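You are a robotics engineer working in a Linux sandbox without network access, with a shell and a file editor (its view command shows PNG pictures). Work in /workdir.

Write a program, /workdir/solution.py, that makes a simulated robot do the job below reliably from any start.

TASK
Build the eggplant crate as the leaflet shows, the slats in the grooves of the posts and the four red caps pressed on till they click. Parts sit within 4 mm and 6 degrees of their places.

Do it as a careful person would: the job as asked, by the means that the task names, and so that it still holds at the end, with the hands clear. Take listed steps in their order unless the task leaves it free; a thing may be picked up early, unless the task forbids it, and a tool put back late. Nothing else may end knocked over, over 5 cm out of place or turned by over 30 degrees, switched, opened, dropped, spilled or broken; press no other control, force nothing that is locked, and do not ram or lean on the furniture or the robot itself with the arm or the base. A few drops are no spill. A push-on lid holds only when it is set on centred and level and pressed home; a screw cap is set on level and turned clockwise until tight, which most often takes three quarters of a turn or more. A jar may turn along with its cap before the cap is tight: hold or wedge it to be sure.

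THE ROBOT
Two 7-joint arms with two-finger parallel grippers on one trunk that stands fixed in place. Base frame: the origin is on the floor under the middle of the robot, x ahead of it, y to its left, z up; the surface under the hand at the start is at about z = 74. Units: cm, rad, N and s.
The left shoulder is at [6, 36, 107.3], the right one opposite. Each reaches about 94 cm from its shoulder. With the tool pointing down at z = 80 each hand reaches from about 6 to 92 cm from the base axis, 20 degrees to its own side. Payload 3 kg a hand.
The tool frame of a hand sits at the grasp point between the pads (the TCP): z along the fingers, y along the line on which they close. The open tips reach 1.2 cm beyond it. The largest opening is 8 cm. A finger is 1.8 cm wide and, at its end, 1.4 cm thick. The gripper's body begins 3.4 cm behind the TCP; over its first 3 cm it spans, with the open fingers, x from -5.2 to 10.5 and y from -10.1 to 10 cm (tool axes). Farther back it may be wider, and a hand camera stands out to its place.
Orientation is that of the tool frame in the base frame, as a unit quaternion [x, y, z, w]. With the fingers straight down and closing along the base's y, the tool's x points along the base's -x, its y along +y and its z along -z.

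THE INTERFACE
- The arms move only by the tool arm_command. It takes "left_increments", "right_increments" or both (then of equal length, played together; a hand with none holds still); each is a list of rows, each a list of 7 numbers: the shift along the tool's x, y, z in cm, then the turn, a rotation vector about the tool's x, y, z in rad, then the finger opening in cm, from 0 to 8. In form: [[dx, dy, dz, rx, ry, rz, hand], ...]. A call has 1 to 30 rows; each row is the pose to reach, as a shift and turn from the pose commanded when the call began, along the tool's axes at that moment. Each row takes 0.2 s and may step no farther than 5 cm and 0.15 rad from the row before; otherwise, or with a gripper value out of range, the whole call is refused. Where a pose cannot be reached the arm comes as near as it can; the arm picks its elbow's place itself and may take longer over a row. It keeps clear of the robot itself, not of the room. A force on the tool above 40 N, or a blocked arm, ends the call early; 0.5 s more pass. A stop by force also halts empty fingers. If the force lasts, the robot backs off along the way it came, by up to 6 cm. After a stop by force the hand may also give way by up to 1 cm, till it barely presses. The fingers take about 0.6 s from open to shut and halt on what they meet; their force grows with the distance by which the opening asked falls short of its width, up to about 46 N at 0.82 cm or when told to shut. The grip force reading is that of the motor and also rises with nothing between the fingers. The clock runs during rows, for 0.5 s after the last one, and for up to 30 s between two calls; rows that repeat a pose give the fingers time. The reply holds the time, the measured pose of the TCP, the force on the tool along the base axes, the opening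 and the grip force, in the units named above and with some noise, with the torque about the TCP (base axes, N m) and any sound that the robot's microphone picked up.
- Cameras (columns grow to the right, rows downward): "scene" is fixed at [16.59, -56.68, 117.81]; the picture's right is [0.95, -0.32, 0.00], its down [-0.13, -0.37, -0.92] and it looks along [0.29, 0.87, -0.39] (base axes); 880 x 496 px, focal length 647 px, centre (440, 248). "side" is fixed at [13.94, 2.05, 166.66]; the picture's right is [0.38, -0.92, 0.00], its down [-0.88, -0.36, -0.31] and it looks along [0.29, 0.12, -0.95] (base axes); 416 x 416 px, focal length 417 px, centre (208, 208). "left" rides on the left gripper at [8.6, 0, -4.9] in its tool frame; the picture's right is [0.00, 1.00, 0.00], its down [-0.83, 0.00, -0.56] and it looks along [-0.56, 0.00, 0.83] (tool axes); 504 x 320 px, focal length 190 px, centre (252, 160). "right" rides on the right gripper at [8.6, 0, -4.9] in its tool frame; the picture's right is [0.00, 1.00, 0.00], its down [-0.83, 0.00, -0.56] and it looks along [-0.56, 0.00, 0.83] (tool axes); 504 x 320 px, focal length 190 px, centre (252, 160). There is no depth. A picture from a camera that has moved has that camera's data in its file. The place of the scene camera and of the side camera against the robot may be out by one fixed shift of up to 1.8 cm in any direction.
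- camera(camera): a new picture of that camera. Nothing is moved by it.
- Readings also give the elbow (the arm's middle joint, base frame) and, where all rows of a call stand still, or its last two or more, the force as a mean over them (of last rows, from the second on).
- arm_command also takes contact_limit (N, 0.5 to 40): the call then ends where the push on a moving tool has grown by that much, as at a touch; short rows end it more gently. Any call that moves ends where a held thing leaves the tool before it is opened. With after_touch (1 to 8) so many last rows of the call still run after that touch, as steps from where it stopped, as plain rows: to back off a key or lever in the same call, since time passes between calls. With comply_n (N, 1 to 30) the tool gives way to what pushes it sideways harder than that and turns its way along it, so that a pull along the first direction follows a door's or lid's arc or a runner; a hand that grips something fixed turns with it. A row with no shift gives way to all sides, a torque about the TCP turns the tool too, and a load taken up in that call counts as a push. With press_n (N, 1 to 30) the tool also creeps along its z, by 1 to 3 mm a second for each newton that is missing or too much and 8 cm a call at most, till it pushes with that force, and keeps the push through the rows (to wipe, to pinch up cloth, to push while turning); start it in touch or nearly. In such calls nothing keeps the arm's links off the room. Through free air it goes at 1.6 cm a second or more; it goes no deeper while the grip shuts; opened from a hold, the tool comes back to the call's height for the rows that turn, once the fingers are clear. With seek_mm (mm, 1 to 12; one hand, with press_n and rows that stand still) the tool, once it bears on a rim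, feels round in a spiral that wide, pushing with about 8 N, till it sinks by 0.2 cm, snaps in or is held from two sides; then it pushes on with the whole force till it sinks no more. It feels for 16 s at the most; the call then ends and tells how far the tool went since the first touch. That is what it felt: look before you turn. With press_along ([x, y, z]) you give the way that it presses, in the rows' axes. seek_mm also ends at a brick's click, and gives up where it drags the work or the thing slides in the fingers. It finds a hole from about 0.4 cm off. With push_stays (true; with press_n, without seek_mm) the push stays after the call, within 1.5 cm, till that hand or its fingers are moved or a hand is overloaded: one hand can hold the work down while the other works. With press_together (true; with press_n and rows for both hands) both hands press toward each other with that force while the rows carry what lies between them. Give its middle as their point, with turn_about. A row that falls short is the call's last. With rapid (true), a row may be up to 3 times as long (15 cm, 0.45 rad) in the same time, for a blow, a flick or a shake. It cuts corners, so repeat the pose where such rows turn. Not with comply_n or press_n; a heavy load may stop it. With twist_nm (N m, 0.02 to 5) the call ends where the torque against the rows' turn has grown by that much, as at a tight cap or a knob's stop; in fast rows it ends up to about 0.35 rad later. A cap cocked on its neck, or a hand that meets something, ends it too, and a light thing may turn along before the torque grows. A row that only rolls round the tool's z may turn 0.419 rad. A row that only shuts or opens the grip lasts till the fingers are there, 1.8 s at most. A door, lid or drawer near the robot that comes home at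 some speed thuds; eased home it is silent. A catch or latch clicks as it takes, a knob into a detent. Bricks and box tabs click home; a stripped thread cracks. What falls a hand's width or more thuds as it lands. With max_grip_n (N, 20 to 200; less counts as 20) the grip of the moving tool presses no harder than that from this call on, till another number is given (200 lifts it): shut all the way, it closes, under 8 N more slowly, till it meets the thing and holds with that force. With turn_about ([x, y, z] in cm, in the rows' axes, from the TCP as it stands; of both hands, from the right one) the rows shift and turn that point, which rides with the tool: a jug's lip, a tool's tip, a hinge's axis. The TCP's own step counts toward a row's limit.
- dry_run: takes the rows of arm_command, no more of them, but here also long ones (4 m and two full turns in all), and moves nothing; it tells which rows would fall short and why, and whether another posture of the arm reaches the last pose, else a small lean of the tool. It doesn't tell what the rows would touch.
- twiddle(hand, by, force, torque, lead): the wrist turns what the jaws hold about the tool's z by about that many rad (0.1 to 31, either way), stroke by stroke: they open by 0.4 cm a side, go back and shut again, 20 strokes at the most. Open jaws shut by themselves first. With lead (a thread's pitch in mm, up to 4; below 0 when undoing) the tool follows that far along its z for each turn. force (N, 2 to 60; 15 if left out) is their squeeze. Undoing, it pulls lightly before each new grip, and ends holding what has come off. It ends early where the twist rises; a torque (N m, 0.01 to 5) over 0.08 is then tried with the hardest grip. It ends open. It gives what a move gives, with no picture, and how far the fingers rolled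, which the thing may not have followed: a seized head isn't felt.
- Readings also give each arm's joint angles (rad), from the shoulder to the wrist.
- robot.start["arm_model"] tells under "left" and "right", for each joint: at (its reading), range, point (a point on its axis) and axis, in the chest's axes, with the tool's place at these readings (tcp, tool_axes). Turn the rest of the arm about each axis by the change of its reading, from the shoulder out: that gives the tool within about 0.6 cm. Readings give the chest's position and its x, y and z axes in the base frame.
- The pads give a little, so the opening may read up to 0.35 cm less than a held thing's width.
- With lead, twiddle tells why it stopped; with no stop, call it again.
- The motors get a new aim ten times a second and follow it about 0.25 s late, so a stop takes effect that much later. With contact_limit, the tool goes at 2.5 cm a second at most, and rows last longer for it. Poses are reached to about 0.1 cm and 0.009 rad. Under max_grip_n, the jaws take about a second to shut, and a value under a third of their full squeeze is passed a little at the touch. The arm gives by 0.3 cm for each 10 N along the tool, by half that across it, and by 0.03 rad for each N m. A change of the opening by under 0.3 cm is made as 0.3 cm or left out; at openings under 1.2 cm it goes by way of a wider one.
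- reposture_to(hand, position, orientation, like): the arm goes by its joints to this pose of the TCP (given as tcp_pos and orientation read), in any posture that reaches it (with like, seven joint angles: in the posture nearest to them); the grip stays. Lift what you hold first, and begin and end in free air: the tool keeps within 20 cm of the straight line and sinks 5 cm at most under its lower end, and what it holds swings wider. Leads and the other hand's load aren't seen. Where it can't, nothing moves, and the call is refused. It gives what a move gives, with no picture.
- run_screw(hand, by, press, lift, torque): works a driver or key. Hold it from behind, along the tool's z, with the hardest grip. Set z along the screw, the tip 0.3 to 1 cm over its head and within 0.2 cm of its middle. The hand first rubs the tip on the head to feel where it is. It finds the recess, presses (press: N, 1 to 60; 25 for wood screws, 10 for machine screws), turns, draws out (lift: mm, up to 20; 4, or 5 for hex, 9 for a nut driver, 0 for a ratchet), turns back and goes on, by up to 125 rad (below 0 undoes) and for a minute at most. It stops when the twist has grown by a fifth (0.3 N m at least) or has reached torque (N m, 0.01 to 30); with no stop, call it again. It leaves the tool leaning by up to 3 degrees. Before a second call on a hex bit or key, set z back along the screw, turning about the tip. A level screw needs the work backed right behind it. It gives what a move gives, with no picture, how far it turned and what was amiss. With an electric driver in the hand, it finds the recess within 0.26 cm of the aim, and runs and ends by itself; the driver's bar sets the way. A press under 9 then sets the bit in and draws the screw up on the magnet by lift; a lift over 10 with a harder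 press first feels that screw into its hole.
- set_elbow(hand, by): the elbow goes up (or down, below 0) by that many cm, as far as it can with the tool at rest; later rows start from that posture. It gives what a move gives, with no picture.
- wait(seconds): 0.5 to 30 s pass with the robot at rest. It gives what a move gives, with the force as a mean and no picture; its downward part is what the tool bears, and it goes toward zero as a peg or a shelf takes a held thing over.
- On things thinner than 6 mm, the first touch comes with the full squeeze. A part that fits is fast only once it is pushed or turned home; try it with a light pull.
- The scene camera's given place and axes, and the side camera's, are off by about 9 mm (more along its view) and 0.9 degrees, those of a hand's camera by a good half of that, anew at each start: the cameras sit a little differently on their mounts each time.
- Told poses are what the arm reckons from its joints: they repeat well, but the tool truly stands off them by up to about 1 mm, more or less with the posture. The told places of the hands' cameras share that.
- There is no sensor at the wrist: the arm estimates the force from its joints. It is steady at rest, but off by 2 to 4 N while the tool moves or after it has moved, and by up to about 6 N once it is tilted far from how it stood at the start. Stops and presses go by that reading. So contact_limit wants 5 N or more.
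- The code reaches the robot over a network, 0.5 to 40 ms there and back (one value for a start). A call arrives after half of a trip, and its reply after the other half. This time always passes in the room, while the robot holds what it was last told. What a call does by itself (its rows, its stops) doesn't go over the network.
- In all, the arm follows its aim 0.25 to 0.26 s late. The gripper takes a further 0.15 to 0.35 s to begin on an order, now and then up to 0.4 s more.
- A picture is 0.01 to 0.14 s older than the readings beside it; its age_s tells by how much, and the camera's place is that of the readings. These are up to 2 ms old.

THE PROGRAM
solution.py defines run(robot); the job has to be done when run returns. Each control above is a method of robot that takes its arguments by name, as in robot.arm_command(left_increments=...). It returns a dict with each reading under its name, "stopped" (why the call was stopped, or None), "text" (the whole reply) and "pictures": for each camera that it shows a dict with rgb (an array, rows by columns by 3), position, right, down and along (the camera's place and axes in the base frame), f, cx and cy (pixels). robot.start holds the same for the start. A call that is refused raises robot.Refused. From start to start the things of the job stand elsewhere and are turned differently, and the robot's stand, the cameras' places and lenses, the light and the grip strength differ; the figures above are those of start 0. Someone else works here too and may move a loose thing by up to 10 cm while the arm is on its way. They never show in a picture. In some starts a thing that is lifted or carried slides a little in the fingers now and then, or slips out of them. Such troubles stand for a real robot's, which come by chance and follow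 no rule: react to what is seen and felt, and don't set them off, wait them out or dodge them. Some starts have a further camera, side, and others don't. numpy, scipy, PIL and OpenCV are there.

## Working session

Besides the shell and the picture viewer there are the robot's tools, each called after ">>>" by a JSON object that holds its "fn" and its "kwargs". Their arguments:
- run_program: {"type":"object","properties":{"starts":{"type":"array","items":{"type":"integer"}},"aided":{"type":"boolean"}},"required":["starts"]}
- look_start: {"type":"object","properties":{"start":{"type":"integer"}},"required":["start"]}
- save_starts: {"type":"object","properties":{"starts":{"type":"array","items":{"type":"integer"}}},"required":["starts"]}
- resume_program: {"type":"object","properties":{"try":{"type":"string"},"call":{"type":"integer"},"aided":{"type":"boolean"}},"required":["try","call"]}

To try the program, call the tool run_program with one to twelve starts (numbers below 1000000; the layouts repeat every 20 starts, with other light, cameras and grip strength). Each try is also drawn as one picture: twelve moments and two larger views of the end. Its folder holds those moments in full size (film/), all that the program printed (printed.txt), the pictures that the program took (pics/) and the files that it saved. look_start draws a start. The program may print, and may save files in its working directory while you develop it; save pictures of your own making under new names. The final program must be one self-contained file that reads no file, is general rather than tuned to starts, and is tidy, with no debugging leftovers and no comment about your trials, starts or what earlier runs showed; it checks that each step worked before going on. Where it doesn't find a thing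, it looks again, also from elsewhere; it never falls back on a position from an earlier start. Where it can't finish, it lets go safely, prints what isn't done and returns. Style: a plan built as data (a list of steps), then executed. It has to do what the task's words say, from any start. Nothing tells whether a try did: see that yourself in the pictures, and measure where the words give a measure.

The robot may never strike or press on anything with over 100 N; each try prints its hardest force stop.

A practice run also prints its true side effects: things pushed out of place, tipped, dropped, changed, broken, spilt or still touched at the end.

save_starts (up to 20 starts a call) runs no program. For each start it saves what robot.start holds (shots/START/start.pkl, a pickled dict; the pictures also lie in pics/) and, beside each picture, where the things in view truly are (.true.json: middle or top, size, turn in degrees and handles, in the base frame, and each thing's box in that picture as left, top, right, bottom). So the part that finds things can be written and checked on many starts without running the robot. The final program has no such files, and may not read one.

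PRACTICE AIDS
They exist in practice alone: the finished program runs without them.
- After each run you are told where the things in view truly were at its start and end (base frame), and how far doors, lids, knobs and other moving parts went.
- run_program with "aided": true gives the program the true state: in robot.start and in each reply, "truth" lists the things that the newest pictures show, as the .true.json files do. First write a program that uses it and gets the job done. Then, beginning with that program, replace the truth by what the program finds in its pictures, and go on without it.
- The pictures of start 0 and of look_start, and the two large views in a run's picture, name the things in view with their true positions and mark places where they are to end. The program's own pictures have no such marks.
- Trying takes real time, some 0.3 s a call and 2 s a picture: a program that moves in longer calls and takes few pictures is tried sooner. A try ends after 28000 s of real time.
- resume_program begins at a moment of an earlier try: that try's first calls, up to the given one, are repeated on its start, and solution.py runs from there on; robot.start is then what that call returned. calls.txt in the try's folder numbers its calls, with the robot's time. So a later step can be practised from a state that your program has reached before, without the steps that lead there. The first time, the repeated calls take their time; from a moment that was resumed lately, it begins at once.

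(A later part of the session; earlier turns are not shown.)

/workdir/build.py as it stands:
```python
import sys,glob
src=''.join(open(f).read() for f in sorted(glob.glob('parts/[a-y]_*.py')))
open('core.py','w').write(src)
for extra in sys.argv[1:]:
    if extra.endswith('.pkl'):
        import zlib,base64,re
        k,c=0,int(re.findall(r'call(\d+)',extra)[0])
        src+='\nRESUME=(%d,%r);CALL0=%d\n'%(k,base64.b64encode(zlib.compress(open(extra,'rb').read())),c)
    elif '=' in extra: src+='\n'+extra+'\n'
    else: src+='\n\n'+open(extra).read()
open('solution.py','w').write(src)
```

```bash
cd /workdir && python build.py && cat parts/a_geometry.py parts/b_kit.py
```

```text
"""Builds the eggplant crate: floor, posts, two rings of slats, divider, caps.

Lengths are in cm, angles in degrees unless a name says otherwise. A pose is a 4 x 4 matrix.
"""
import copy
import itertools
from collections import namedtuple
from contextlib import suppress
from functools import lru_cache

import cv2
import numpy as np
from scipy.ndimage import distance_transform_edt, gaussian_filter1d
from scipy.spatial import ConvexHull, cKDTree
from scipy.spatial.transform import Rotation


# ------------------------------------------------------------------ geometry

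UP = np.array([0.0, 0.0, 1.0])
DOWN = np.diag([-1.0, 1.0, -1.0])
SIGNS = (-1, 1)


def unit(v):
    return v / (np.linalg.norm(v, axis=-1, keepdims=True) + 1e-12)


def frame(axes=np.eye(3), origin=(0, 0, 0)):
    T = np.eye(4)
    T[:3, :3], T[:3, 3] = axes, origin
    return T


def shift(x=0.0, y=0.0, z=0.0):
    return frame(origin=(x, y, z))


def turn(axis, degrees):
    return frame(Rotation.from_euler(axis, degrees, degrees=True).as_matrix())


def upright(x, y, z, yaw=0.0):
    return shift(x, y, z) @ turn('z', yaw)


def inv(T):
    return np.linalg.inv(T)


def apply(T, points):
    return np.asarray(points, float) @ T[:3, :3].T + T[:3, 3]


def twist(v):
    return frame(Rotation.from_rotvec(v[3:]).as_matrix(), v[:3])


def untwist(T):
    return np.r_[T[:3, 3], Rotation.from_matrix(T[:3, :3]).as_rotvec()]


def yaw_of(T):
    return np.degrees(np.arctan2(T[1, 0], T[0, 0]))


def lean_of(T):
    return np.degrees(np.arccos(np.clip(T[2, 2], -1, 1)))


def wrap(degrees):
    return (degrees + 180) % 360 - 180


def apart(A, B):
    """How far two poses lie from each other: (cm, degrees)."""
    d = untwist(inv(A) @ B)
    return np.linalg.norm(d[:3]), np.degrees(np.linalg.norm(d[3:]))


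def loft(*levels):
    """The corners of a convex piece given by rectangles (z, x0, x1, y0, y1)."""
    return np.array([(x, y, z) for z, x0, x1, y0, y1 in levels for x in (x0, x1) for y in (y0, y1)], float)


def box(x0, x1, y0, y1, z0, z1):
    return loft((z0, x0, x1, y0, y1), (z1, x0, x1, y0, y1))


def hull_planes(piece):
    planes = ConvexHull(piece).equations
    return planes[np.unique(planes.round(5) + 0.0, axis=0, return_index=True)[1]]


class Shape:
    """A union of convex pieces, with points along its outer edges."""

    def __init__(self, pieces, spacing=0.25):
        self.pieces = [np.asarray(piece, float) for piece in pieces]
        self.faces = [hull_planes(piece) for piece in self.pieces]
        self.planes = np.vstack(self.faces)
        self.first = np.cumsum([0] + [len(planes) for planes in self.faces[:-1]])
        self.corners = np.vstack(self.pieces)
        self.middle = (self.corners.min(0) + self.corners.max(0)) / 2
        self.radius = np.linalg.norm(self.corners - self.middle, axis=1).max()
        rows = np.vstack([self._sample(number, *edge, spacing) for number, edge in enumerate(self._edges())])
        self.points, self.tangents, self.face_a, self.face_b = (rows[:, k:k + 3] for k in (0, 3, 6, 9))
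        self.step, self.from_end, self.edge = rows[:, 12], rows[:, 13], rows[:, 14].astype(int)

    def _edges(self):
        for piece, planes in zip(self.pieces, self.faces):
            on = abs(piece @ planes[:, :3].T + planes[:, 3]) < 1e-4
            for a, b in itertools.combinations(range(len(planes)), 2):
                ends = piece[on[:, a] & on[:, b]]
                if len(ends) >= 2:
                    along = ends @ np.cross(planes[a, :3], planes[b, :3])
                    yield ends[along.argmin()], ends[along.argmax()], planes[a, :3], planes[b, :3]

    def _sample(self, number, start, end, a, b, spacing):
        length, tangent = np.linalg.norm(end - start), unit(end - start)
        count = int(round(length / spacing))
        along = (np.arange(count) + 0.5) * length / max(count, 1)
        points = start + np.outer(along, tangent)
        free = np.maximum(*(self.depth(points + 0.02 * way) for way in (np.cross(a, tangent) + a, np.cross(tangent, b) + b))) <= 0
        same = np.tile(np.r_[tangent, a, b, length / max(count, 1)], (count, 1))
        return np.c_[points, same, np.minimum(along, length - along), np.full(count, number)][free]

    def depth(self, points):
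        """How deep each point lies in the shape; below 0 outside it."""
        return -np.maximum.reduceat(points @ self.planes[:, :3].T + self.planes[:, 3], self.first, axis=1).min(1)

    def hides(self, eye, points, grown=-0.002):
        """Which of the points this shape covers when seen from eye, all in the shape's frame."""
        rays, to_middle = unit(points - eye), self.middle - eye
        near = to_middle @ to_middle - (rays @ to_middle) ** 2 < (self.radius + 0.3) ** 2
        hidden = np.zeros(len(points), bool)
        if near.any():
            rate = (points[near] - eye) @ self.planes[:, :3].T
            t = -(self.planes[:, :3] @ eye + self.planes[:, 3] - grown) / np.where(rate == 0, 1e-12, rate)
            enter = np.maximum.reduceat(np.where(rate < 0, t, 0), self.first, axis=1)
            leave = np.minimum.reduceat(np.where(rate >= 0, t, 1), self.first, axis=1)
            hidden[near] = (np.maximum(enter, 0) < np.minimum(leave, 1)).any(1)
        return hidden


class Thing:
    """A shape at a pose in the base frame."""

    def __init__(self, kind, pose, shape=None):
        self.kind, self.pose, self.shape = kind, pose, shape or SHAPES[kind]

    @property
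    def middle(self):
        return apply(self.pose, self.shape.middle)


# ------------------------------------------------------------------ the kit and the hand

TABLE = 74.0
TABLE_AREA = (20, -26), (95, 70)
TABLE_WARMTH = -0.26                    # the log of its red over its blue
WORK_WIDTH = 73.0                       # from the wall to just past the tape line
DECK = 1.8                              # top of the crate's floor
CORNER = (9.5, 6.2)                     # the sockets, from the floor's middle
POST_HEIGHT, TENON, SLAT_HEIGHT, DIVIDER_HEIGHT, CAP_HEIGHT, CAP_DEPTH = 9.7, 1.5, 4.4, 8.2, 1.55, 0.8
LONG, SHORT = 17.8, 11.2
RACK_BED, RACK_PITCH = 0.8, 3.4


def floor_shape(socket=0.73):
    x, y = CORNER
    pieces = [box(-8.1, 8.1, -2.2, 2.2, 0, DECK)]
    for a in SIGNS:
        pieces += [box(a * 8.1, a * 10.9, socket - y, y - socket, 0, DECK), box(-8.1, 8.1, a * 3.0, a * 7.4, 0, DECK),
                   box(a * 0.5, a * 1.23, -4.95, 4.95, DECK, 3.2)]
        for b in SIGNS:
            beside = b * (y - socket), b * (y + socket), 0, DECK
            pieces += [box(a * 8.1, a * 10.9, b * (y + socket), b * 7.6, 0, DECK),
                       box(a * 8.1, a * (x - socket), *beside), box(a * (x + socket), a * 10.9, *beside)]
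    return Shape(pieces)


def post_shape(groove=0.4, tenon=0.665, bevel=0.12):
    """Origin in the middle of the shoulder; the grooves face +x and +y."""
    def lip(x0, x1, y0, y1):
        return loft((0, x0, x1, y0, y1), (POST_HEIGHT - 0.28, x0, x1, y0, y1),
                    (POST_HEIGHT, x0 + bevel, x1 - bevel, y0 + bevel, y1 - bevel))
    tip = tenon - bevel
    return Shape([box(-1.2, 0.5, -1.2, 0.5, 0, POST_HEIGHT),
                  lip(0.38, 1.2, -1.2, -groove), lip(-1.2, -groove, 0.38, 1.2), lip(groove, 1.2, groove, 1.2),
                  loft((0, -tenon, tenon, -tenon, tenon), (0.3 - TENON, -tenon, tenon, -tenon, tenon), (-TENON, -tip, tip, -tip, tip))])


def board(x0, x1, height, bevel=0.08):
    whole, slim = (x0, x1, -0.35, 0.35), (x0 + bevel, x1 - bevel, bevel - 0.35, 0.35 - bevel)
    return loft((0, *slim), (0.3, *whole), (height - 0.3, *whole), (height, *slim))


def slat_shape(length):
    """Origin in the middle of the foot, x along the slat."""
    end = length / 2
    return Shape([box(1.6 - end, end - 1.6, -0.35, 0.35, 0.5, SLAT_HEIGHT - 0.5),
                  board(-end, 1.6 - end, SLAT_HEIGHT), board(end - 1.6, end, SLAT_HEIGHT)])


def cap_shape(outer=1.53, inner=1.25):
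    """Origin in the middle of the socket's rim."""
    walls = [box(a * inner, a * outer, -outer, outer, 0, CAP_DEPTH) for a in SIGNS]
    walls += [box(-inner, inner, a * inner, a * outer, 0, CAP_DEPTH) for a in SIGNS]
    return Shape([box(-outer, outer, -outer, outer, CAP_DEPTH, CAP_HEIGHT), *walls], 0.15)


def rack_slots(count):
    return [RACK_PITCH * ((count - 1) / 2 - k) for k in range(count)]


def rack_shape(length, count):
    end, side = length / 2, RACK_PITCH * count / 2 - 0.1
    cuts = [side] + [y + d for y in rack_slots(count) for d in (0.5, -0.5)] + [-side]
    return Shape([box(-end - 0.35, end + 0.35, -side, side, 0, 0.62)] +
                 [box(a * (end - 1.3), a * (end - 0.3), y0, y1, 0.62, 2.07) for a in SIGNS for y0, y1 in zip(cuts[::2], cuts[1::2])])


SHAPES = {
    'floor': floor_shape(),
    'post': post_shape(),
    'long slat': slat_shape(LONG),
    'short slat': slat_shape(SHORT),
    'divider': Shape([board(-5.67, 5.67, DIVIDER_HEIGHT, 0.06)]),
    'cap': cap_shape(),
    'post rack': Shape([box(-2.3, 2.3, -10.8, 10.8, 0, 1.95), box(-8.05, -2.3, -10.8, 10.8, 0, 0.4)]),
    'long rack': rack_shape(LONG, 4),
    'short rack': rack_shape(SHORT, 5),
    'leaflet': Shape([apply(shift(z=0.55) @ turn('y', 29.6), box(0, 0.15, -20.9, 20.9, 0, 30.3))], 0.5),
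}

# The parts: how many there are, and what they look like.
KIT = {'long slat': (4, 'wood'), 'post': (4, 'wood'), 'short slat': (4, 'wood'), 'divider': (1, 'green'), 'cap': (4, 'red')}
QUARTERS = (0, 90, 180, 270)


def turns_of(kind, yaws, flips=(0,)):
    """Turns of a part about its middle."""
    middle = shift(*SHAPES[kind].middle)
    return [middle @ turn('z', yaw) @ turn('x', flip) @ inv(middle) for flip in flips for yaw in yaws]


# The turns that leave a part the same, and those that leave it nearly the same to look at.
ALIKE = {'post': [np.eye(4)], 'cap': turns_of('cap', QUARTERS),
         **{kind: turns_of(kind, (0, 180), (0, 180)) for kind in ('long slat', 'short slat', 'divider')}}
MISTAKABLE = {'post': [shift(z=z) @ T for z in (0, -1.5, 1.5) for T in turns_of('post', QUARTERS, (0, 180))],
              'cap': turns_of('cap', (0, 90), QUARTERS),
              **{kind: [shift(x, 0, z) for x in (0, -1.5, 1.5) for z in (0, -0.5, 0.5)] for kind in ('long slat', 'short slat', 'divider')}}

# What each rack holds when it is full, and where.
RACKS = {
    'long rack': [('long slat', shift(0, y, RACK_BED)) for y in rack_slots(4)],
    'short rack': [(kind, shift(0, y, RACK_BED)) for kind, y in zip(['short slat'] * 4 + ['divider'], rack_slots(5))],
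    'post rack': [('post', shift(0, y, 1.95)) for y in (8.1, 2.7, -2.7, -8.1)],
}

# How a slat stands that has tipped against either side of its slot.
TIPPED = [shift(z=1.0) @ turn('x', lean) @ shift(z=-0.92) for lean in (-11, 11)]

# The hand camera on its mount, in the tool frame.
MOUNT = frame(np.array([(0, 1, 0), (-0.8268, 0, -0.5625), (-0.5625, 0, 0.8268)]).T, (8.6, 0, -4.9))

HAND_BODY = [
    loft((-3.4, -1.7, 1.7, -9.4, 9.4), (-4.5, -2.0, 2.0, -10.3, 10.1), (-9.0, -3.2, 3.2, -10.3, 10.2), (-12.5, -3.2, 3.2, -9.5, 10.2)),
    box(-5.25, -2.0, -1.7, 1.7, -8.2, -4.5),                                            # box on its back
    np.array([(x, y, z) for x, z in ((9.25, -4.8), (11.1, -7.2), (9.2, -8.6), (7.4, -6.1)) for y in (-1.25, 1.25)]),    # camera
    np.array([(x, y, z) for x, z in ((2.5, -9.0), (8.0, -6.7), (8.4, -7.7), (2.9, -10.0)) for y in (-0.5, 0.5)]),       # its stalk
    box(-6.0, 5.0, -9.3, 5.0, -16.0, -10.7), box(-6.0, 6.0, -6.0, 6.0, -27.0, -16.0),   # wrist
]


def finger_pieces(opening):
    half = opening / 2
    return [piece * (1, side, 1) for side in SIGNS for piece in (
        box(-0.9, 0.9, half, half + 1.4, -0.7, 1.2),
        loft((-0.6, -0.95, 0.95, half + 0.5, half + 1.45), (-2.3, -1.05, 1.05, half + 0.3, half + 2.55),
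             (-3.5, -1.05, 1.05, half + 0.3, half + 2.55)))]


@lru_cache(maxsize=None)
def finger_shape(opening):
    return Shape(finger_pieces(opening), 1.0)


def pad_shape():
    """The dark pads of the open fingers as the hand's camera sees them, without their rounded inner edges."""
    shape = Shape([loft((-0.55, -0.9, 0.9, 4 * side, 4.87 * side), (0.96, -0.9, 0.9, 4 * side, 4.96 * side)) for side in SIGNS], 0.15)
    shape.step = shape.step * (abs(shape.points[:, 1]) > 4.25)
    return shape


@lru_cache(maxsize=None)
def hand_shape(opening):
    return Shape(HAND_BODY + finger_pieces(opening), 3.0)
```

```bash
cd /workdir && cat parts/e_arm.py
```

```text
# ------------------------------------------------------------------ room to move

def skin(pieces, spacing):
    """Points all over the surface of convex pieces."""
    points = []
    for piece in pieces:
        for a, b, c in piece[ConvexHull(piece).simplices]:
            n = int(np.linalg.norm([b - a, c - a, c - b], axis=1).max() / spacing * 1.5) + 1
            u, v = np.array([(i, j) for i in range(n + 1) for j in range(n + 1 - i)]).T / n
            points.append(a + np.outer(u, b - a) + np.outer(v, c - a))
    points = np.vstack(points)
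    return np.vstack([*pieces, points[np.unique(np.round(points / spacing), axis=0, return_index=True)[1]]])


BODY_SKIN = np.vstack([skin(HAND_BODY[:4], 0.5), skin(HAND_BODY[4:], 1.2)])


@lru_cache(maxsize=None)
def hand_skin(opening):
    return np.vstack([BODY_SKIN, skin(finger_pieces(opening), 0.3)])


class Relief:
    """The heights of the table and of what stands on it, and the wall beside it."""
    CELL, ORIGIN, SIZE = 0.125, np.array([5.0, -55.0]), (880, 1080)

    def __init__(self, things, wall, level=TABLE):
        self.wall, self.widened = wall, {}
        self.heights = np.full(self.SIZE, level, np.float32)
        for thing in things:
            for piece, planes in zip(thing.shape.pieces, thing.shape.faces):
                self.add(apply(thing.pose, piece), planes @ inv(thing.pose))

    def cells(self, points):
        return np.clip(np.round((points[:, :2] - self.ORIGIN) / self.CELL).astype(int), 0, np.subtract(self.SIZE, 1))

    def add(self, corners, planes):
        cells = self.cells(corners)
        low, high = cells.min(0), cells.max(0) + 1
        inside = np.zeros(high - low, np.uint8)
        cv2.fillConvexPoly(inside, cv2.convexHull((cells - low)[:, ::-1].astype(np.int32)), 1)
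        x, y = (self.ORIGIN[k] + self.CELL * np.arange(low[k], high[k]) for k in (0, 1))
        top = np.full(inside.shape, corners[:, 2].max())
        for a, b, c, d in planes[planes[:, 2] > 0.1]:
            top = np.minimum(top, (self.CELL * (c < 0.45) - d - a * x[:, None] - b * y) / c)
        patch = self.heights[low[0]:high[0], low[1]:high[1]]
        np.maximum(patch, top * inside, out=patch, casting='unsafe')

    def rise(self, points, margin):
        """How far the points must rise to be over everything within the margin beside them; below 0 if they are."""
        if margin not in self.widened:
            size = 2 * int(round(margin / self.CELL)) + 1
            self.widened[margin] = cv2.dilate(self.heights, cv2.getStructuringElement(cv2.MORPH_ELLIPSE, (size, size)))
        return (self.widened[margin][tuple(self.cells(points).T)] - points[:, 2]).max()

    def buries(self, thing):
        """Whether something lies on top of the thing."""
        own = cv2.erode(Relief([thing], self.wall).heights, np.ones((3, 3)))
        return ((own > TABLE) & (self.heights > own + 0.3)).sum() > 30

    def free_spots(self, radius, edge, count=3):
        """Places on the table with this much room, far from all that is tall, where the left hand works with ease."""
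        low, tall = (distance_transform_edt(self.heights[::4, ::4] < TABLE + z) * 4 * self.CELL for z in (0.1, 4))
        grid = self.ORIGIN + 4 * self.CELL * np.moveaxis(np.indices(low.shape), 0, -1)
        to_wall = self.wall[2] - grid @ self.wall[:2]
        room = np.minimum.reduce([low, to_wall, WORK_WIDTH - to_wall, grid[..., 0] - edge])
        merit = np.minimum(room - radius, 3) + np.minimum(np.minimum(tall, to_wall), 13)
        merit -= 0.5 * np.maximum(abs(np.linalg.norm(grid - (6, 36), axis=2) - 52) - 14, 0) + 100 * (room < radius)
        for _ in range(count):
            spot = grid[np.unravel_index(merit.argmax(), merit.shape)]
            if merit.max() > -10:
                yield spot
            merit[np.linalg.norm(grid - spot, axis=2) < 6] = -100

    def wall_gap(self, points):
        return (self.wall[2] - points[:, :2] @ self.wall[:2]).min()


# ------------------------------------------------------------------ the arms

class Trouble(Exception):
    """A step did not go as planned."""


def tool_pose(x, y, z, yaw=0.0, pitch=0.0, roll=0.0):
    """Fingers down; at yaw 0 they close along y, with the camera toward the robot. Pitch raises the camera's side."""
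    return frame(Rotation.from_euler('ZYX', (yaw, pitch, roll), degrees=True).as_matrix() @ DOWN, (x, y, z))


def raised(T, by):
    return shift(z=by) @ T


def coordinates(T):
    """A tool's position, its turn about the upright, and its lean as a level rotation vector."""
    axis = np.cross(-UP, T[:3, 2])
    lean = unit(axis) * np.arctan2(np.linalg.norm(axis), -T[2, 2])
    return np.r_[T[:3, 3], yaw_of(Rotation.from_rotvec(-lean).as_matrix() @ T[:3, :3] @ DOWN), np.degrees(lean[:2])]


def pose_at(c):
    return frame(Rotation.from_rotvec((*c[4:], 0), degrees=True).as_matrix(), c[:3]) @ tool_pose(0, 0, 0, c[3])


def spaced(stops, step):
    """Coordinates on straight lines through the stops, no more than step and 8 degrees apart."""
    moves = np.diff(stops, axis=0)
    rows = np.maximum(np.linalg.norm(moves[:, :3], axis=1) / step, (abs(moves[:, 3]) + np.linalg.norm(moves[:, 4:], axis=1)) / 8)
    rows = np.r_[0, np.cumsum(rows + 1e-6)]
    marks = np.linspace(0, rows[-1], int(rows[-1]) + 2)
    return np.array([np.interp(marks, rows, column) for column in np.transpose(stops)]).T


def line(start, goal, step=4.0):
    a, b = coordinates(start), coordinates(goal)
    b[3] = a[3] + wrap(b[3] - a[3])
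    return [pose_at(c) for c in spaced([a, b], step)[1:]]


def arch(heights):
    """The lowest arch over a row of heights."""
    k = np.arange(len(heights))
    corners = sorted(i for i in ConvexHull(np.c_[[*k, 0, k[-1]], [*heights, 0, 0]]).vertices if i < len(k))
    return np.interp(k, corners, np.take(heights, corners))


class Chain:
    """An arm's joints, to foresee how they will follow the tool."""

    def __init__(self, start, side, wall):
        model, chest = start['arm_model'][side], frame(np.transpose(start['chest axes']), start['chest position'])
        self.zero, (self.low, self.high) = np.array(model['at']), np.transpose(model['range'])
        self.points, self.axes = apply(chest, model['point']), unit(model['axis'] @ chest[:3, :3].T)
        self.tool, self.wall = chest @ frame(np.transpose(model['tool_axes']), model['tcp']), wall

    def stand(self, joints):
        """The tool's pose, the elbow's place, and how the tool shifts (m) and turns with each joint."""
        T, points, axes = np.eye(4), [], []
        for R, point, axis in zip(Rotation.from_rotvec(self.axes * (joints - self.zero)[:, None]).as_matrix(), self.points, self.axes):
            points.append(apply(T, point))
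            axes.append(T[:3, :3] @ axis)
            T = T @ frame(R, point - R @ point)
        T = T @ self.tool
        return T, points[3], np.c_[np.cross(axes, T[:3, 3] - points) / 100, axes].T

    def reach(self, joints, goal):
        """The nearest joint angles that bring the tool to the goal."""
        for _ in range(2):
            T, _, slopes = self.stand(joints)
            miss = np.r_[(goal - T)[:3, 3] / 100, untwist(goal @ inv(T))[3:]]
            joints = joints + slopes.T @ np.linalg.solve(slopes @ slopes.T + 1e-5 * np.eye(6), miss)
        return joints

    def postures(self, joints, poses):
        """The joint angles at each of the poses in turn."""
        return itertools.islice(itertools.accumulate(poses, self.reach, initial=joints), 1, None)

    def wall_room(self, joints):
        """1 or more with the elbow well clear of the wall, 0 near it."""
        return (self.wall[2] - self.stand(joints)[1][:2] @ self.wall[:2] - 12.6) / 3

    def clear_of_wall(self, joints, poses):
        """The first of the poses, as far as they keep the elbow off the wall."""
        least = min(self.wall_room(joints) - 0.05, -0.07)
        return poses[:sum(1 for _ in itertools.takewhile(lambda now: self.wall_room(now) > least, self.postures(joints, poses)))]

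    def elbow_room(self, joints):
        """1 or more with the elbow well clear of the wall and the trunk, 0 near either."""
        elbow = self.stand(joints)[1]
        return min(self.wall_room(joints), (abs(elbow[1]) + max(elbow[0], 0) - 18) / 5)

    def comfort(self, joints):
        """1 or more in an easy posture, 0 near a joint's end, with the wrist straight, or without room for the elbow."""
        return min((np.minimum(joints - self.low, self.high - joints).min() - 0.04) / 0.2, (joints[3] - 0.55) / 0.2,
                   (abs(joints[5]) - 0.08) / 0.2, self.elbow_room(joints))

    def least_comfort(self, joints, poses):
        """The least comfort on the way through the poses, not counting the way out of an awkward start."""
        start, least = self.comfort(joints), 1.0
        for T, now in zip(poses, map(self.comfort, self.postures(joints, poses))):
            start = max(start, min(now, 1.0))
            least = min(least, now if now < start - 0.1 or T is poses[-1] else 1.0)
            if least < 0:
                break
        return least

    def swings(self, joints):
        """Ways to swing the elbow with the tool at rest, as lists of postures, the shortest first."""
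        yield []
        (tool, start, slopes), least, ways = self.stand(joints), min(self.elbow_room(joints), 0.2), []
        for way in np.outer(SIGNS, np.linalg.svd(slopes)[2][-1]):
            now, mark, postures = joints, start, []
            for _ in range(26):
                now = self.reach(now + 0.15 * way, tool)
                _, elbow, slopes = self.stand(now)
                free = np.linalg.svd(slopes)[2][-1]
                way = free * np.sign(free @ way)
                if (np.clip(now, self.low, self.high) != now).any() or self.elbow_room(now) < least or len(postures) > 7:
                    break
                if np.linalg.norm(elbow - mark) > 3.5:
                    mark, postures = elbow, postures + [now]
                    ways += [postures] * (len(postures) in (1, 2, 4, 6, 8))
        yield from sorted(ways, key=len)


Route = namedtuple('Route', 'lift swing poses')


class Arm:
    UPPER_ARM, FOREARM, WRIST_DROP, WRIST_OFFSET = 32.66, 39.28, 20.7, 8.8

    def __init__(self, robot, side, wall):
        self.robot, self.side, self.sign = robot, side, 1 if side == 'left' else -1
        self.chain, self.lens = Chain(robot.start, side, wall), Lens()
        self.load, self.hold, self.other = None, np.eye(4), None
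        self.read(robot.start)
        self.aim, self.opening, self.heard = self.pose, min(self.width, 8.0), ''
        self.trail, self.came_from = [], self.pose

    def read(self, reply):
        self.reply, self.width = reply, reply[self.side + '_grip_width']
        self.elbow, self.joints = np.array(reply[self.side + '_elbow']), np.array(reply[self.side + '_joint angles'])
        self.pose = frame(Rotation.from_quat(reply[self.side + '_orientation']).as_matrix(), reply[self.side + '_tcp_pos'])
        self.carry()
        if self.load and ('left the tool' in reply['text'] or self.width < 0.3):
            lost, self.load, self.aim = self.load, None, self.pose
            raise Trouble(f'the {lost.kind} slipped out of the fingers')

    def carry(self):
        if self.load:
            self.load.pose = self.pose @ self.hold

    @property
    def hand(self):
        return Thing('hand', self.pose, hand_shape(round(self.width, 1)))

    @property
    def clicked(self):
        return 'snap' in self.heard or 'click' in self.heard

    @property
    def downward(self):
        return (-self.aim[2, :3]).tolist()

    def look(self):
        view = View(self.robot.camera(camera=self.side)['pictures'][self.side], self.lens, self.width, self.other.hand)
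        self.pose = view.tool
        self.carry()
        return view

    def ease(self, T):
        """A quick guess at how well the arm gets to this pose with its elbow up: 1 with ease, 0 at its limit."""
        z = T[:3, 2]
        hub = T[:3, 3] - self.WRIST_DROP * z - self.chain.points[0]
        forearm = hub * (1, 1, 0)
        for _ in range(3):
            outward = unit(forearm - (forearm @ z) * z)
            wrist = hub - self.WRIST_OFFSET * outward
            reach, way = np.linalg.norm(wrist), unit(wrist)
            dip = np.arccos(np.clip((reach ** 2 + self.FOREARM ** 2 - self.UPPER_ARM ** 2) / (2 * reach * self.FOREARM), -1, 1)) + 0.21
            forearm = way * np.cos(dip) - unit(UP - way[2] * way) * np.sin(dip)
        low, high = self.chain.low[6], self.chain.high[6]
        roll = self.sign * np.arctan2(-outward @ T[:3, 1], -outward @ T[:3, 0])
        spare = (high - low) / 2 - abs((roll - (low + high) / 2 + np.pi) % (2 * np.pi) - np.pi)
        return min((reach - 22.0) / 4, (70.5 - reach) / 4, (np.arccos(forearm @ z) - 0.2) / 0.3, (spare - 0.2) / 0.5, 1.0)

    def rows(self, poses):
        return {self.side + '_increments': [[*map(float, untwist(inv(self.aim) @ T)), float(self.opening)] for T in poses]}

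    def allows(self, poses):
        """Whether the robot itself sees nothing against these poses."""
        return 'every row is in reach' in self.robot.dry_run(**self.rows(poses[::-1 - len(poses) // 30][::-1]))['text']

    def move(self, poses, opening=None, **options):
        """Goes through the poses. False if the arm stopped short."""
        self.opening, self.heard = self.opening if opening is None else opening, ''
        poses = list(poses) + [poses[-1]] * 2
        while poses:
            count = 28 if len(poses) > 30 else 30
            wanted, poses = poses[:count], poses[count:]
            batch = self.chain.clear_of_wall(self.joints, wanted) or [self.aim]
            self.read(self.robot.arm_command(**self.rows(batch), **options))
            self.trail += [self.aim] + batch[:np.argmin([sum(apart(T, self.pose)) for T in batch])]
            self.heard += ' '.join(text for text in self.reply['text'].splitlines() if text.startswith('heard'))
            distance, angle = apart(batch[-1], self.pose)
            short = self.reply['stopped'] or 'out of reach' in self.reply['text'] or len(batch) < len(wanted)
            self.aim = self.pose if short or (not poses and (distance > 0.3 or angle > 1.0)) else batch[-1]
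            if short:
                return False
        return True

    def go(self, goal, step=4.0, **options):
        return self.move(line(self.aim, goal, step), **options)

    def retrace(self):
        """Goes back, with open fingers, to where its trail began, unless it holds something."""
        if self.load:
            return
        stops = [self.aim] + self.trail[::-1]
        poses = [T for a, b in zip(stops, stops[1:]) if sum(apart(a, b)) > 0.01 for T in line(a, b, 4.5)]
        arrived = not poses or self.move(poses, 8)
        self.trail = [] if arrived else stops[:np.argmin([sum(apart(T, self.pose)) for T in stops]):-1]
        if not arrived:
            raise Trouble(f'the {self.side} hand stopped on its way back')

    def swing(self, tool, postures):
        """Swings the elbow through the postures, as far as the robot will, with the tool at rest."""
        position, orientation = tool[:3, 3].tolist(), Rotation.from_matrix(tool[:3, :3]).as_quat().tolist()
        with suppress(self.robot.Refused):
            for joints in postures:
                self.read(self.robot.reposture_to(hand=self.side, position=position, orientation=orientation, like=joints.tolist()))
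                self.aim = self.pose
                if self.reply['stopped']:
                    raise Trouble(f'the {self.side} elbow stopped on its way')

    def unwind(self):
        """Swings the upper arm upright, and takes the twist out of it."""
        erect = min(([self.joints, *swing][-1] for swing in self.chain.swings(self.joints)), key=lambda joints: abs(joints[1]))
        *_, usual = self.chain.postures(np.r_[erect[0] + erect[2], 0, 0, erect[3:]], [self.aim] * 4)
        self.swing(self.aim, [usual] if erect is self.joints else [erect, usual])

    def true_to(self, goal):
        """The pose to ask for so that the tool, lagging as it does now, ends at the goal."""
        return goal @ inv(self.pose) @ self.aim

    def grip(self, opening):
        self.move([self.aim] * 3, opening)

    def outline(self, opening):
        """Points on the hand and on its load, which may slide down a little, in the tool frame."""
        if self.load:
            load = apply(self.hold, self.load.shape.points)
            return np.vstack([hand_skin(round(self.width, 1)), load, load + (0, 0, 0.9)])
        return hand_skin(round(max(opening, self.width), 1))

    def gap_to_other(self, poses, opening):
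        """How near this hand comes to the other hand, or to its forearm, at these poses."""
        other, points = self.other, self.outline(opening)[::7]
        points = np.vstack([apply(T, points) for T in poses])
        hand = cKDTree(apply(other.pose, other.outline(other.width)[::3])).query(points, distance_upper_bound=6)[0]
        forearm = cKDTree(np.linspace(apply(other.pose, (0, 0, -self.WRIST_DROP)), other.elbow, 20)).query(points)[0]
        return min(hand.min(), forearm.min() - 9)

    def paths(self, goal, ways):
        """Coordinates from here to the goal by each of the ways (lists of x, y), turning early or late and either way round."""
        a, b = coordinates(self.aim), coordinates(goal)
        angle = wrap(b[3] - a[3])
        for stops, (begin, end), by in itertools.product(ways, ((0, 1), (0.3, 1), (0, 0.6), (0.45, 0.55)), (angle, angle - 360 * np.sign(angle))):
            if self.chain.low[6] - 1.5 < self.joints[6] + self.sign * np.radians(by) < self.chain.high[6] + 1.5:
                corners = np.array([a[:2], *stops, b[:2]])
                along = np.r_[0, np.cumsum(np.linalg.norm(np.diff(corners, axis=0), axis=1) + 1e-3)]
                marks = np.union1d(along / along[-1], (begin, end))
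                places = [np.interp(marks * along[-1], along, column) for column in corners.T] + [a[2] + marks * (b[2] - a[2])]
                turns = a[3:] + np.outer(ramp(marks, begin, end), np.r_[by, b[4:] - a[4:]])
                yield spaced(np.c_[np.transpose(places), turns], 1.5)

    def route(self, goal, relief, opening, may_swing=True, ways=(), onward=0.0, berth=None):
        """A route to the goal, just over everything, from which the arm can go onward down; berth: room to leave the other hand."""
        points, step = self.outline(opening), 2.0 if self.load else 3.5
        gap = min(1.0, *(relief.wall_gap(apply(T, points)) - 0.1 for T in (self.aim, goal)))
        best = (0.0, None)
        for path in self.paths(goal, [*ways, [], [(48, 20 * self.sign)]]):
            outlines = [apply(pose_at(c), points) for c in path]
            if min(relief.wall_gap(outline) for outline in outlines) < gap:
                continue
            path[:, 2] = arch([c[2] + max(relief.rise(outline, 1.5) + 1.5, 0) for c, outline in zip(path, outlines)])
            top, *poses = (pose_at(c) for c in spaced(path, step))
            lift = line(self.aim, top, step) + [top]
            poses += [poses[-1]] + line(poses[-1], goal, step)
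            if berth and self.gap_to_other([raised(T, height) for T in poses for height in (0, 5)], opening) < berth:
                break
            if len(self.chain.clear_of_wall(self.joints, lift)) < len(lift):
                lift, poses = [self.aim], lift + poses
            *_, joints = self.chain.postures(self.joints, lift)
            for swing in self.chain.swings(joints) if may_swing else [[]]:
                comfort = self.chain.least_comfort([joints, *swing][-1], poses + line(goal, raised(goal, -onward)))
                if comfort > best[0] and (swing or self.allows(lift + poses)):
                    best = comfort + 0.15, Route(lift, swing, poses)
                if best[0] > 0.75:
                    break
            if best[0] > 0.4:
                break
        return best[1]

    def follow(self, poses, opening):
        """Goes through the poses, and a little way back if it is stopped."""
        if not self.move(poses, opening):
            self.go(poses[max(np.argmin([sum(apart(T, self.pose)) for T in poses]) - 3, 0)], 2.0)
            raise Trouble(f'the {self.side} hand stopped on its way')

    def get_to(self, goal, relief, opening=None, **wishes):
        """Goes to the goal if there is a route. After a swing of the elbow it plans anew from the posture that it truly has."""
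        opening = self.opening if opening is None else opening
        route = self.route(goal, relief, opening, **wishes)
        for _ in range(2):
            if route and route.swing:
                self.follow(route.lift, opening)
                self.swing(route.lift[-1], route.swing)
                route = self.route(goal, relief, opening, False, **wishes) or self.route(goal, relief, opening, **wishes)
        if route is None or route.swing:
            return False
        self.came_from = route.lift[-1]
        self.follow(route.lift + route.poses, opening)
        return True

    def travel(self, goal, relief, opening=None, **wishes):
        """Goes to the goal. If it finds no way, or the upper arm is twisted, it first unwinds that at a pose in the open."""
        if (self.load or abs(self.joints[2]) < 1.3) and self.get_to(goal, relief, opening, **wishes):
            return
        clearing = tool_pose(53, 18 * self.sign, 104, -45 * self.sign, 10)
        back = raised(self.came_from, max(relief.rise(apply(self.came_from, self.outline(8)), 1.5) + 1.5, 0))
        cleared = self.get_to(clearing, relief, opening) or (self.get_to(back, relief, opening) and self.get_to(clearing, relief, opening))
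        if cleared or (not self.load and abs(self.joints[1]) < 0.2):
            self.unwind()
        if not self.get_to(goal, relief, opening, **wishes):
            raise Trouble(f'the {self.side} hand has no free way')
```

```bash
cd /workdir && python build.py && python -c "import solution; print('imports ok')" && grep -c "" solution.py && grep -n -i -E "truth|open\(|pickle|RESUME|hooks|print\(" solution.py | head; md5sum solution.py; rm -rf parts_038; cp -r parts parts_041
```

```text
imports ok
2323
2307:        print('Not done:', ', '.join(seat.kind for seat in SEATS if seat.name not in self.seated) or 'clearing the hands')
2320:            print('Mishap:', trouble)
4db599ca74b405af6b8d5684f876210e  solution.py
```

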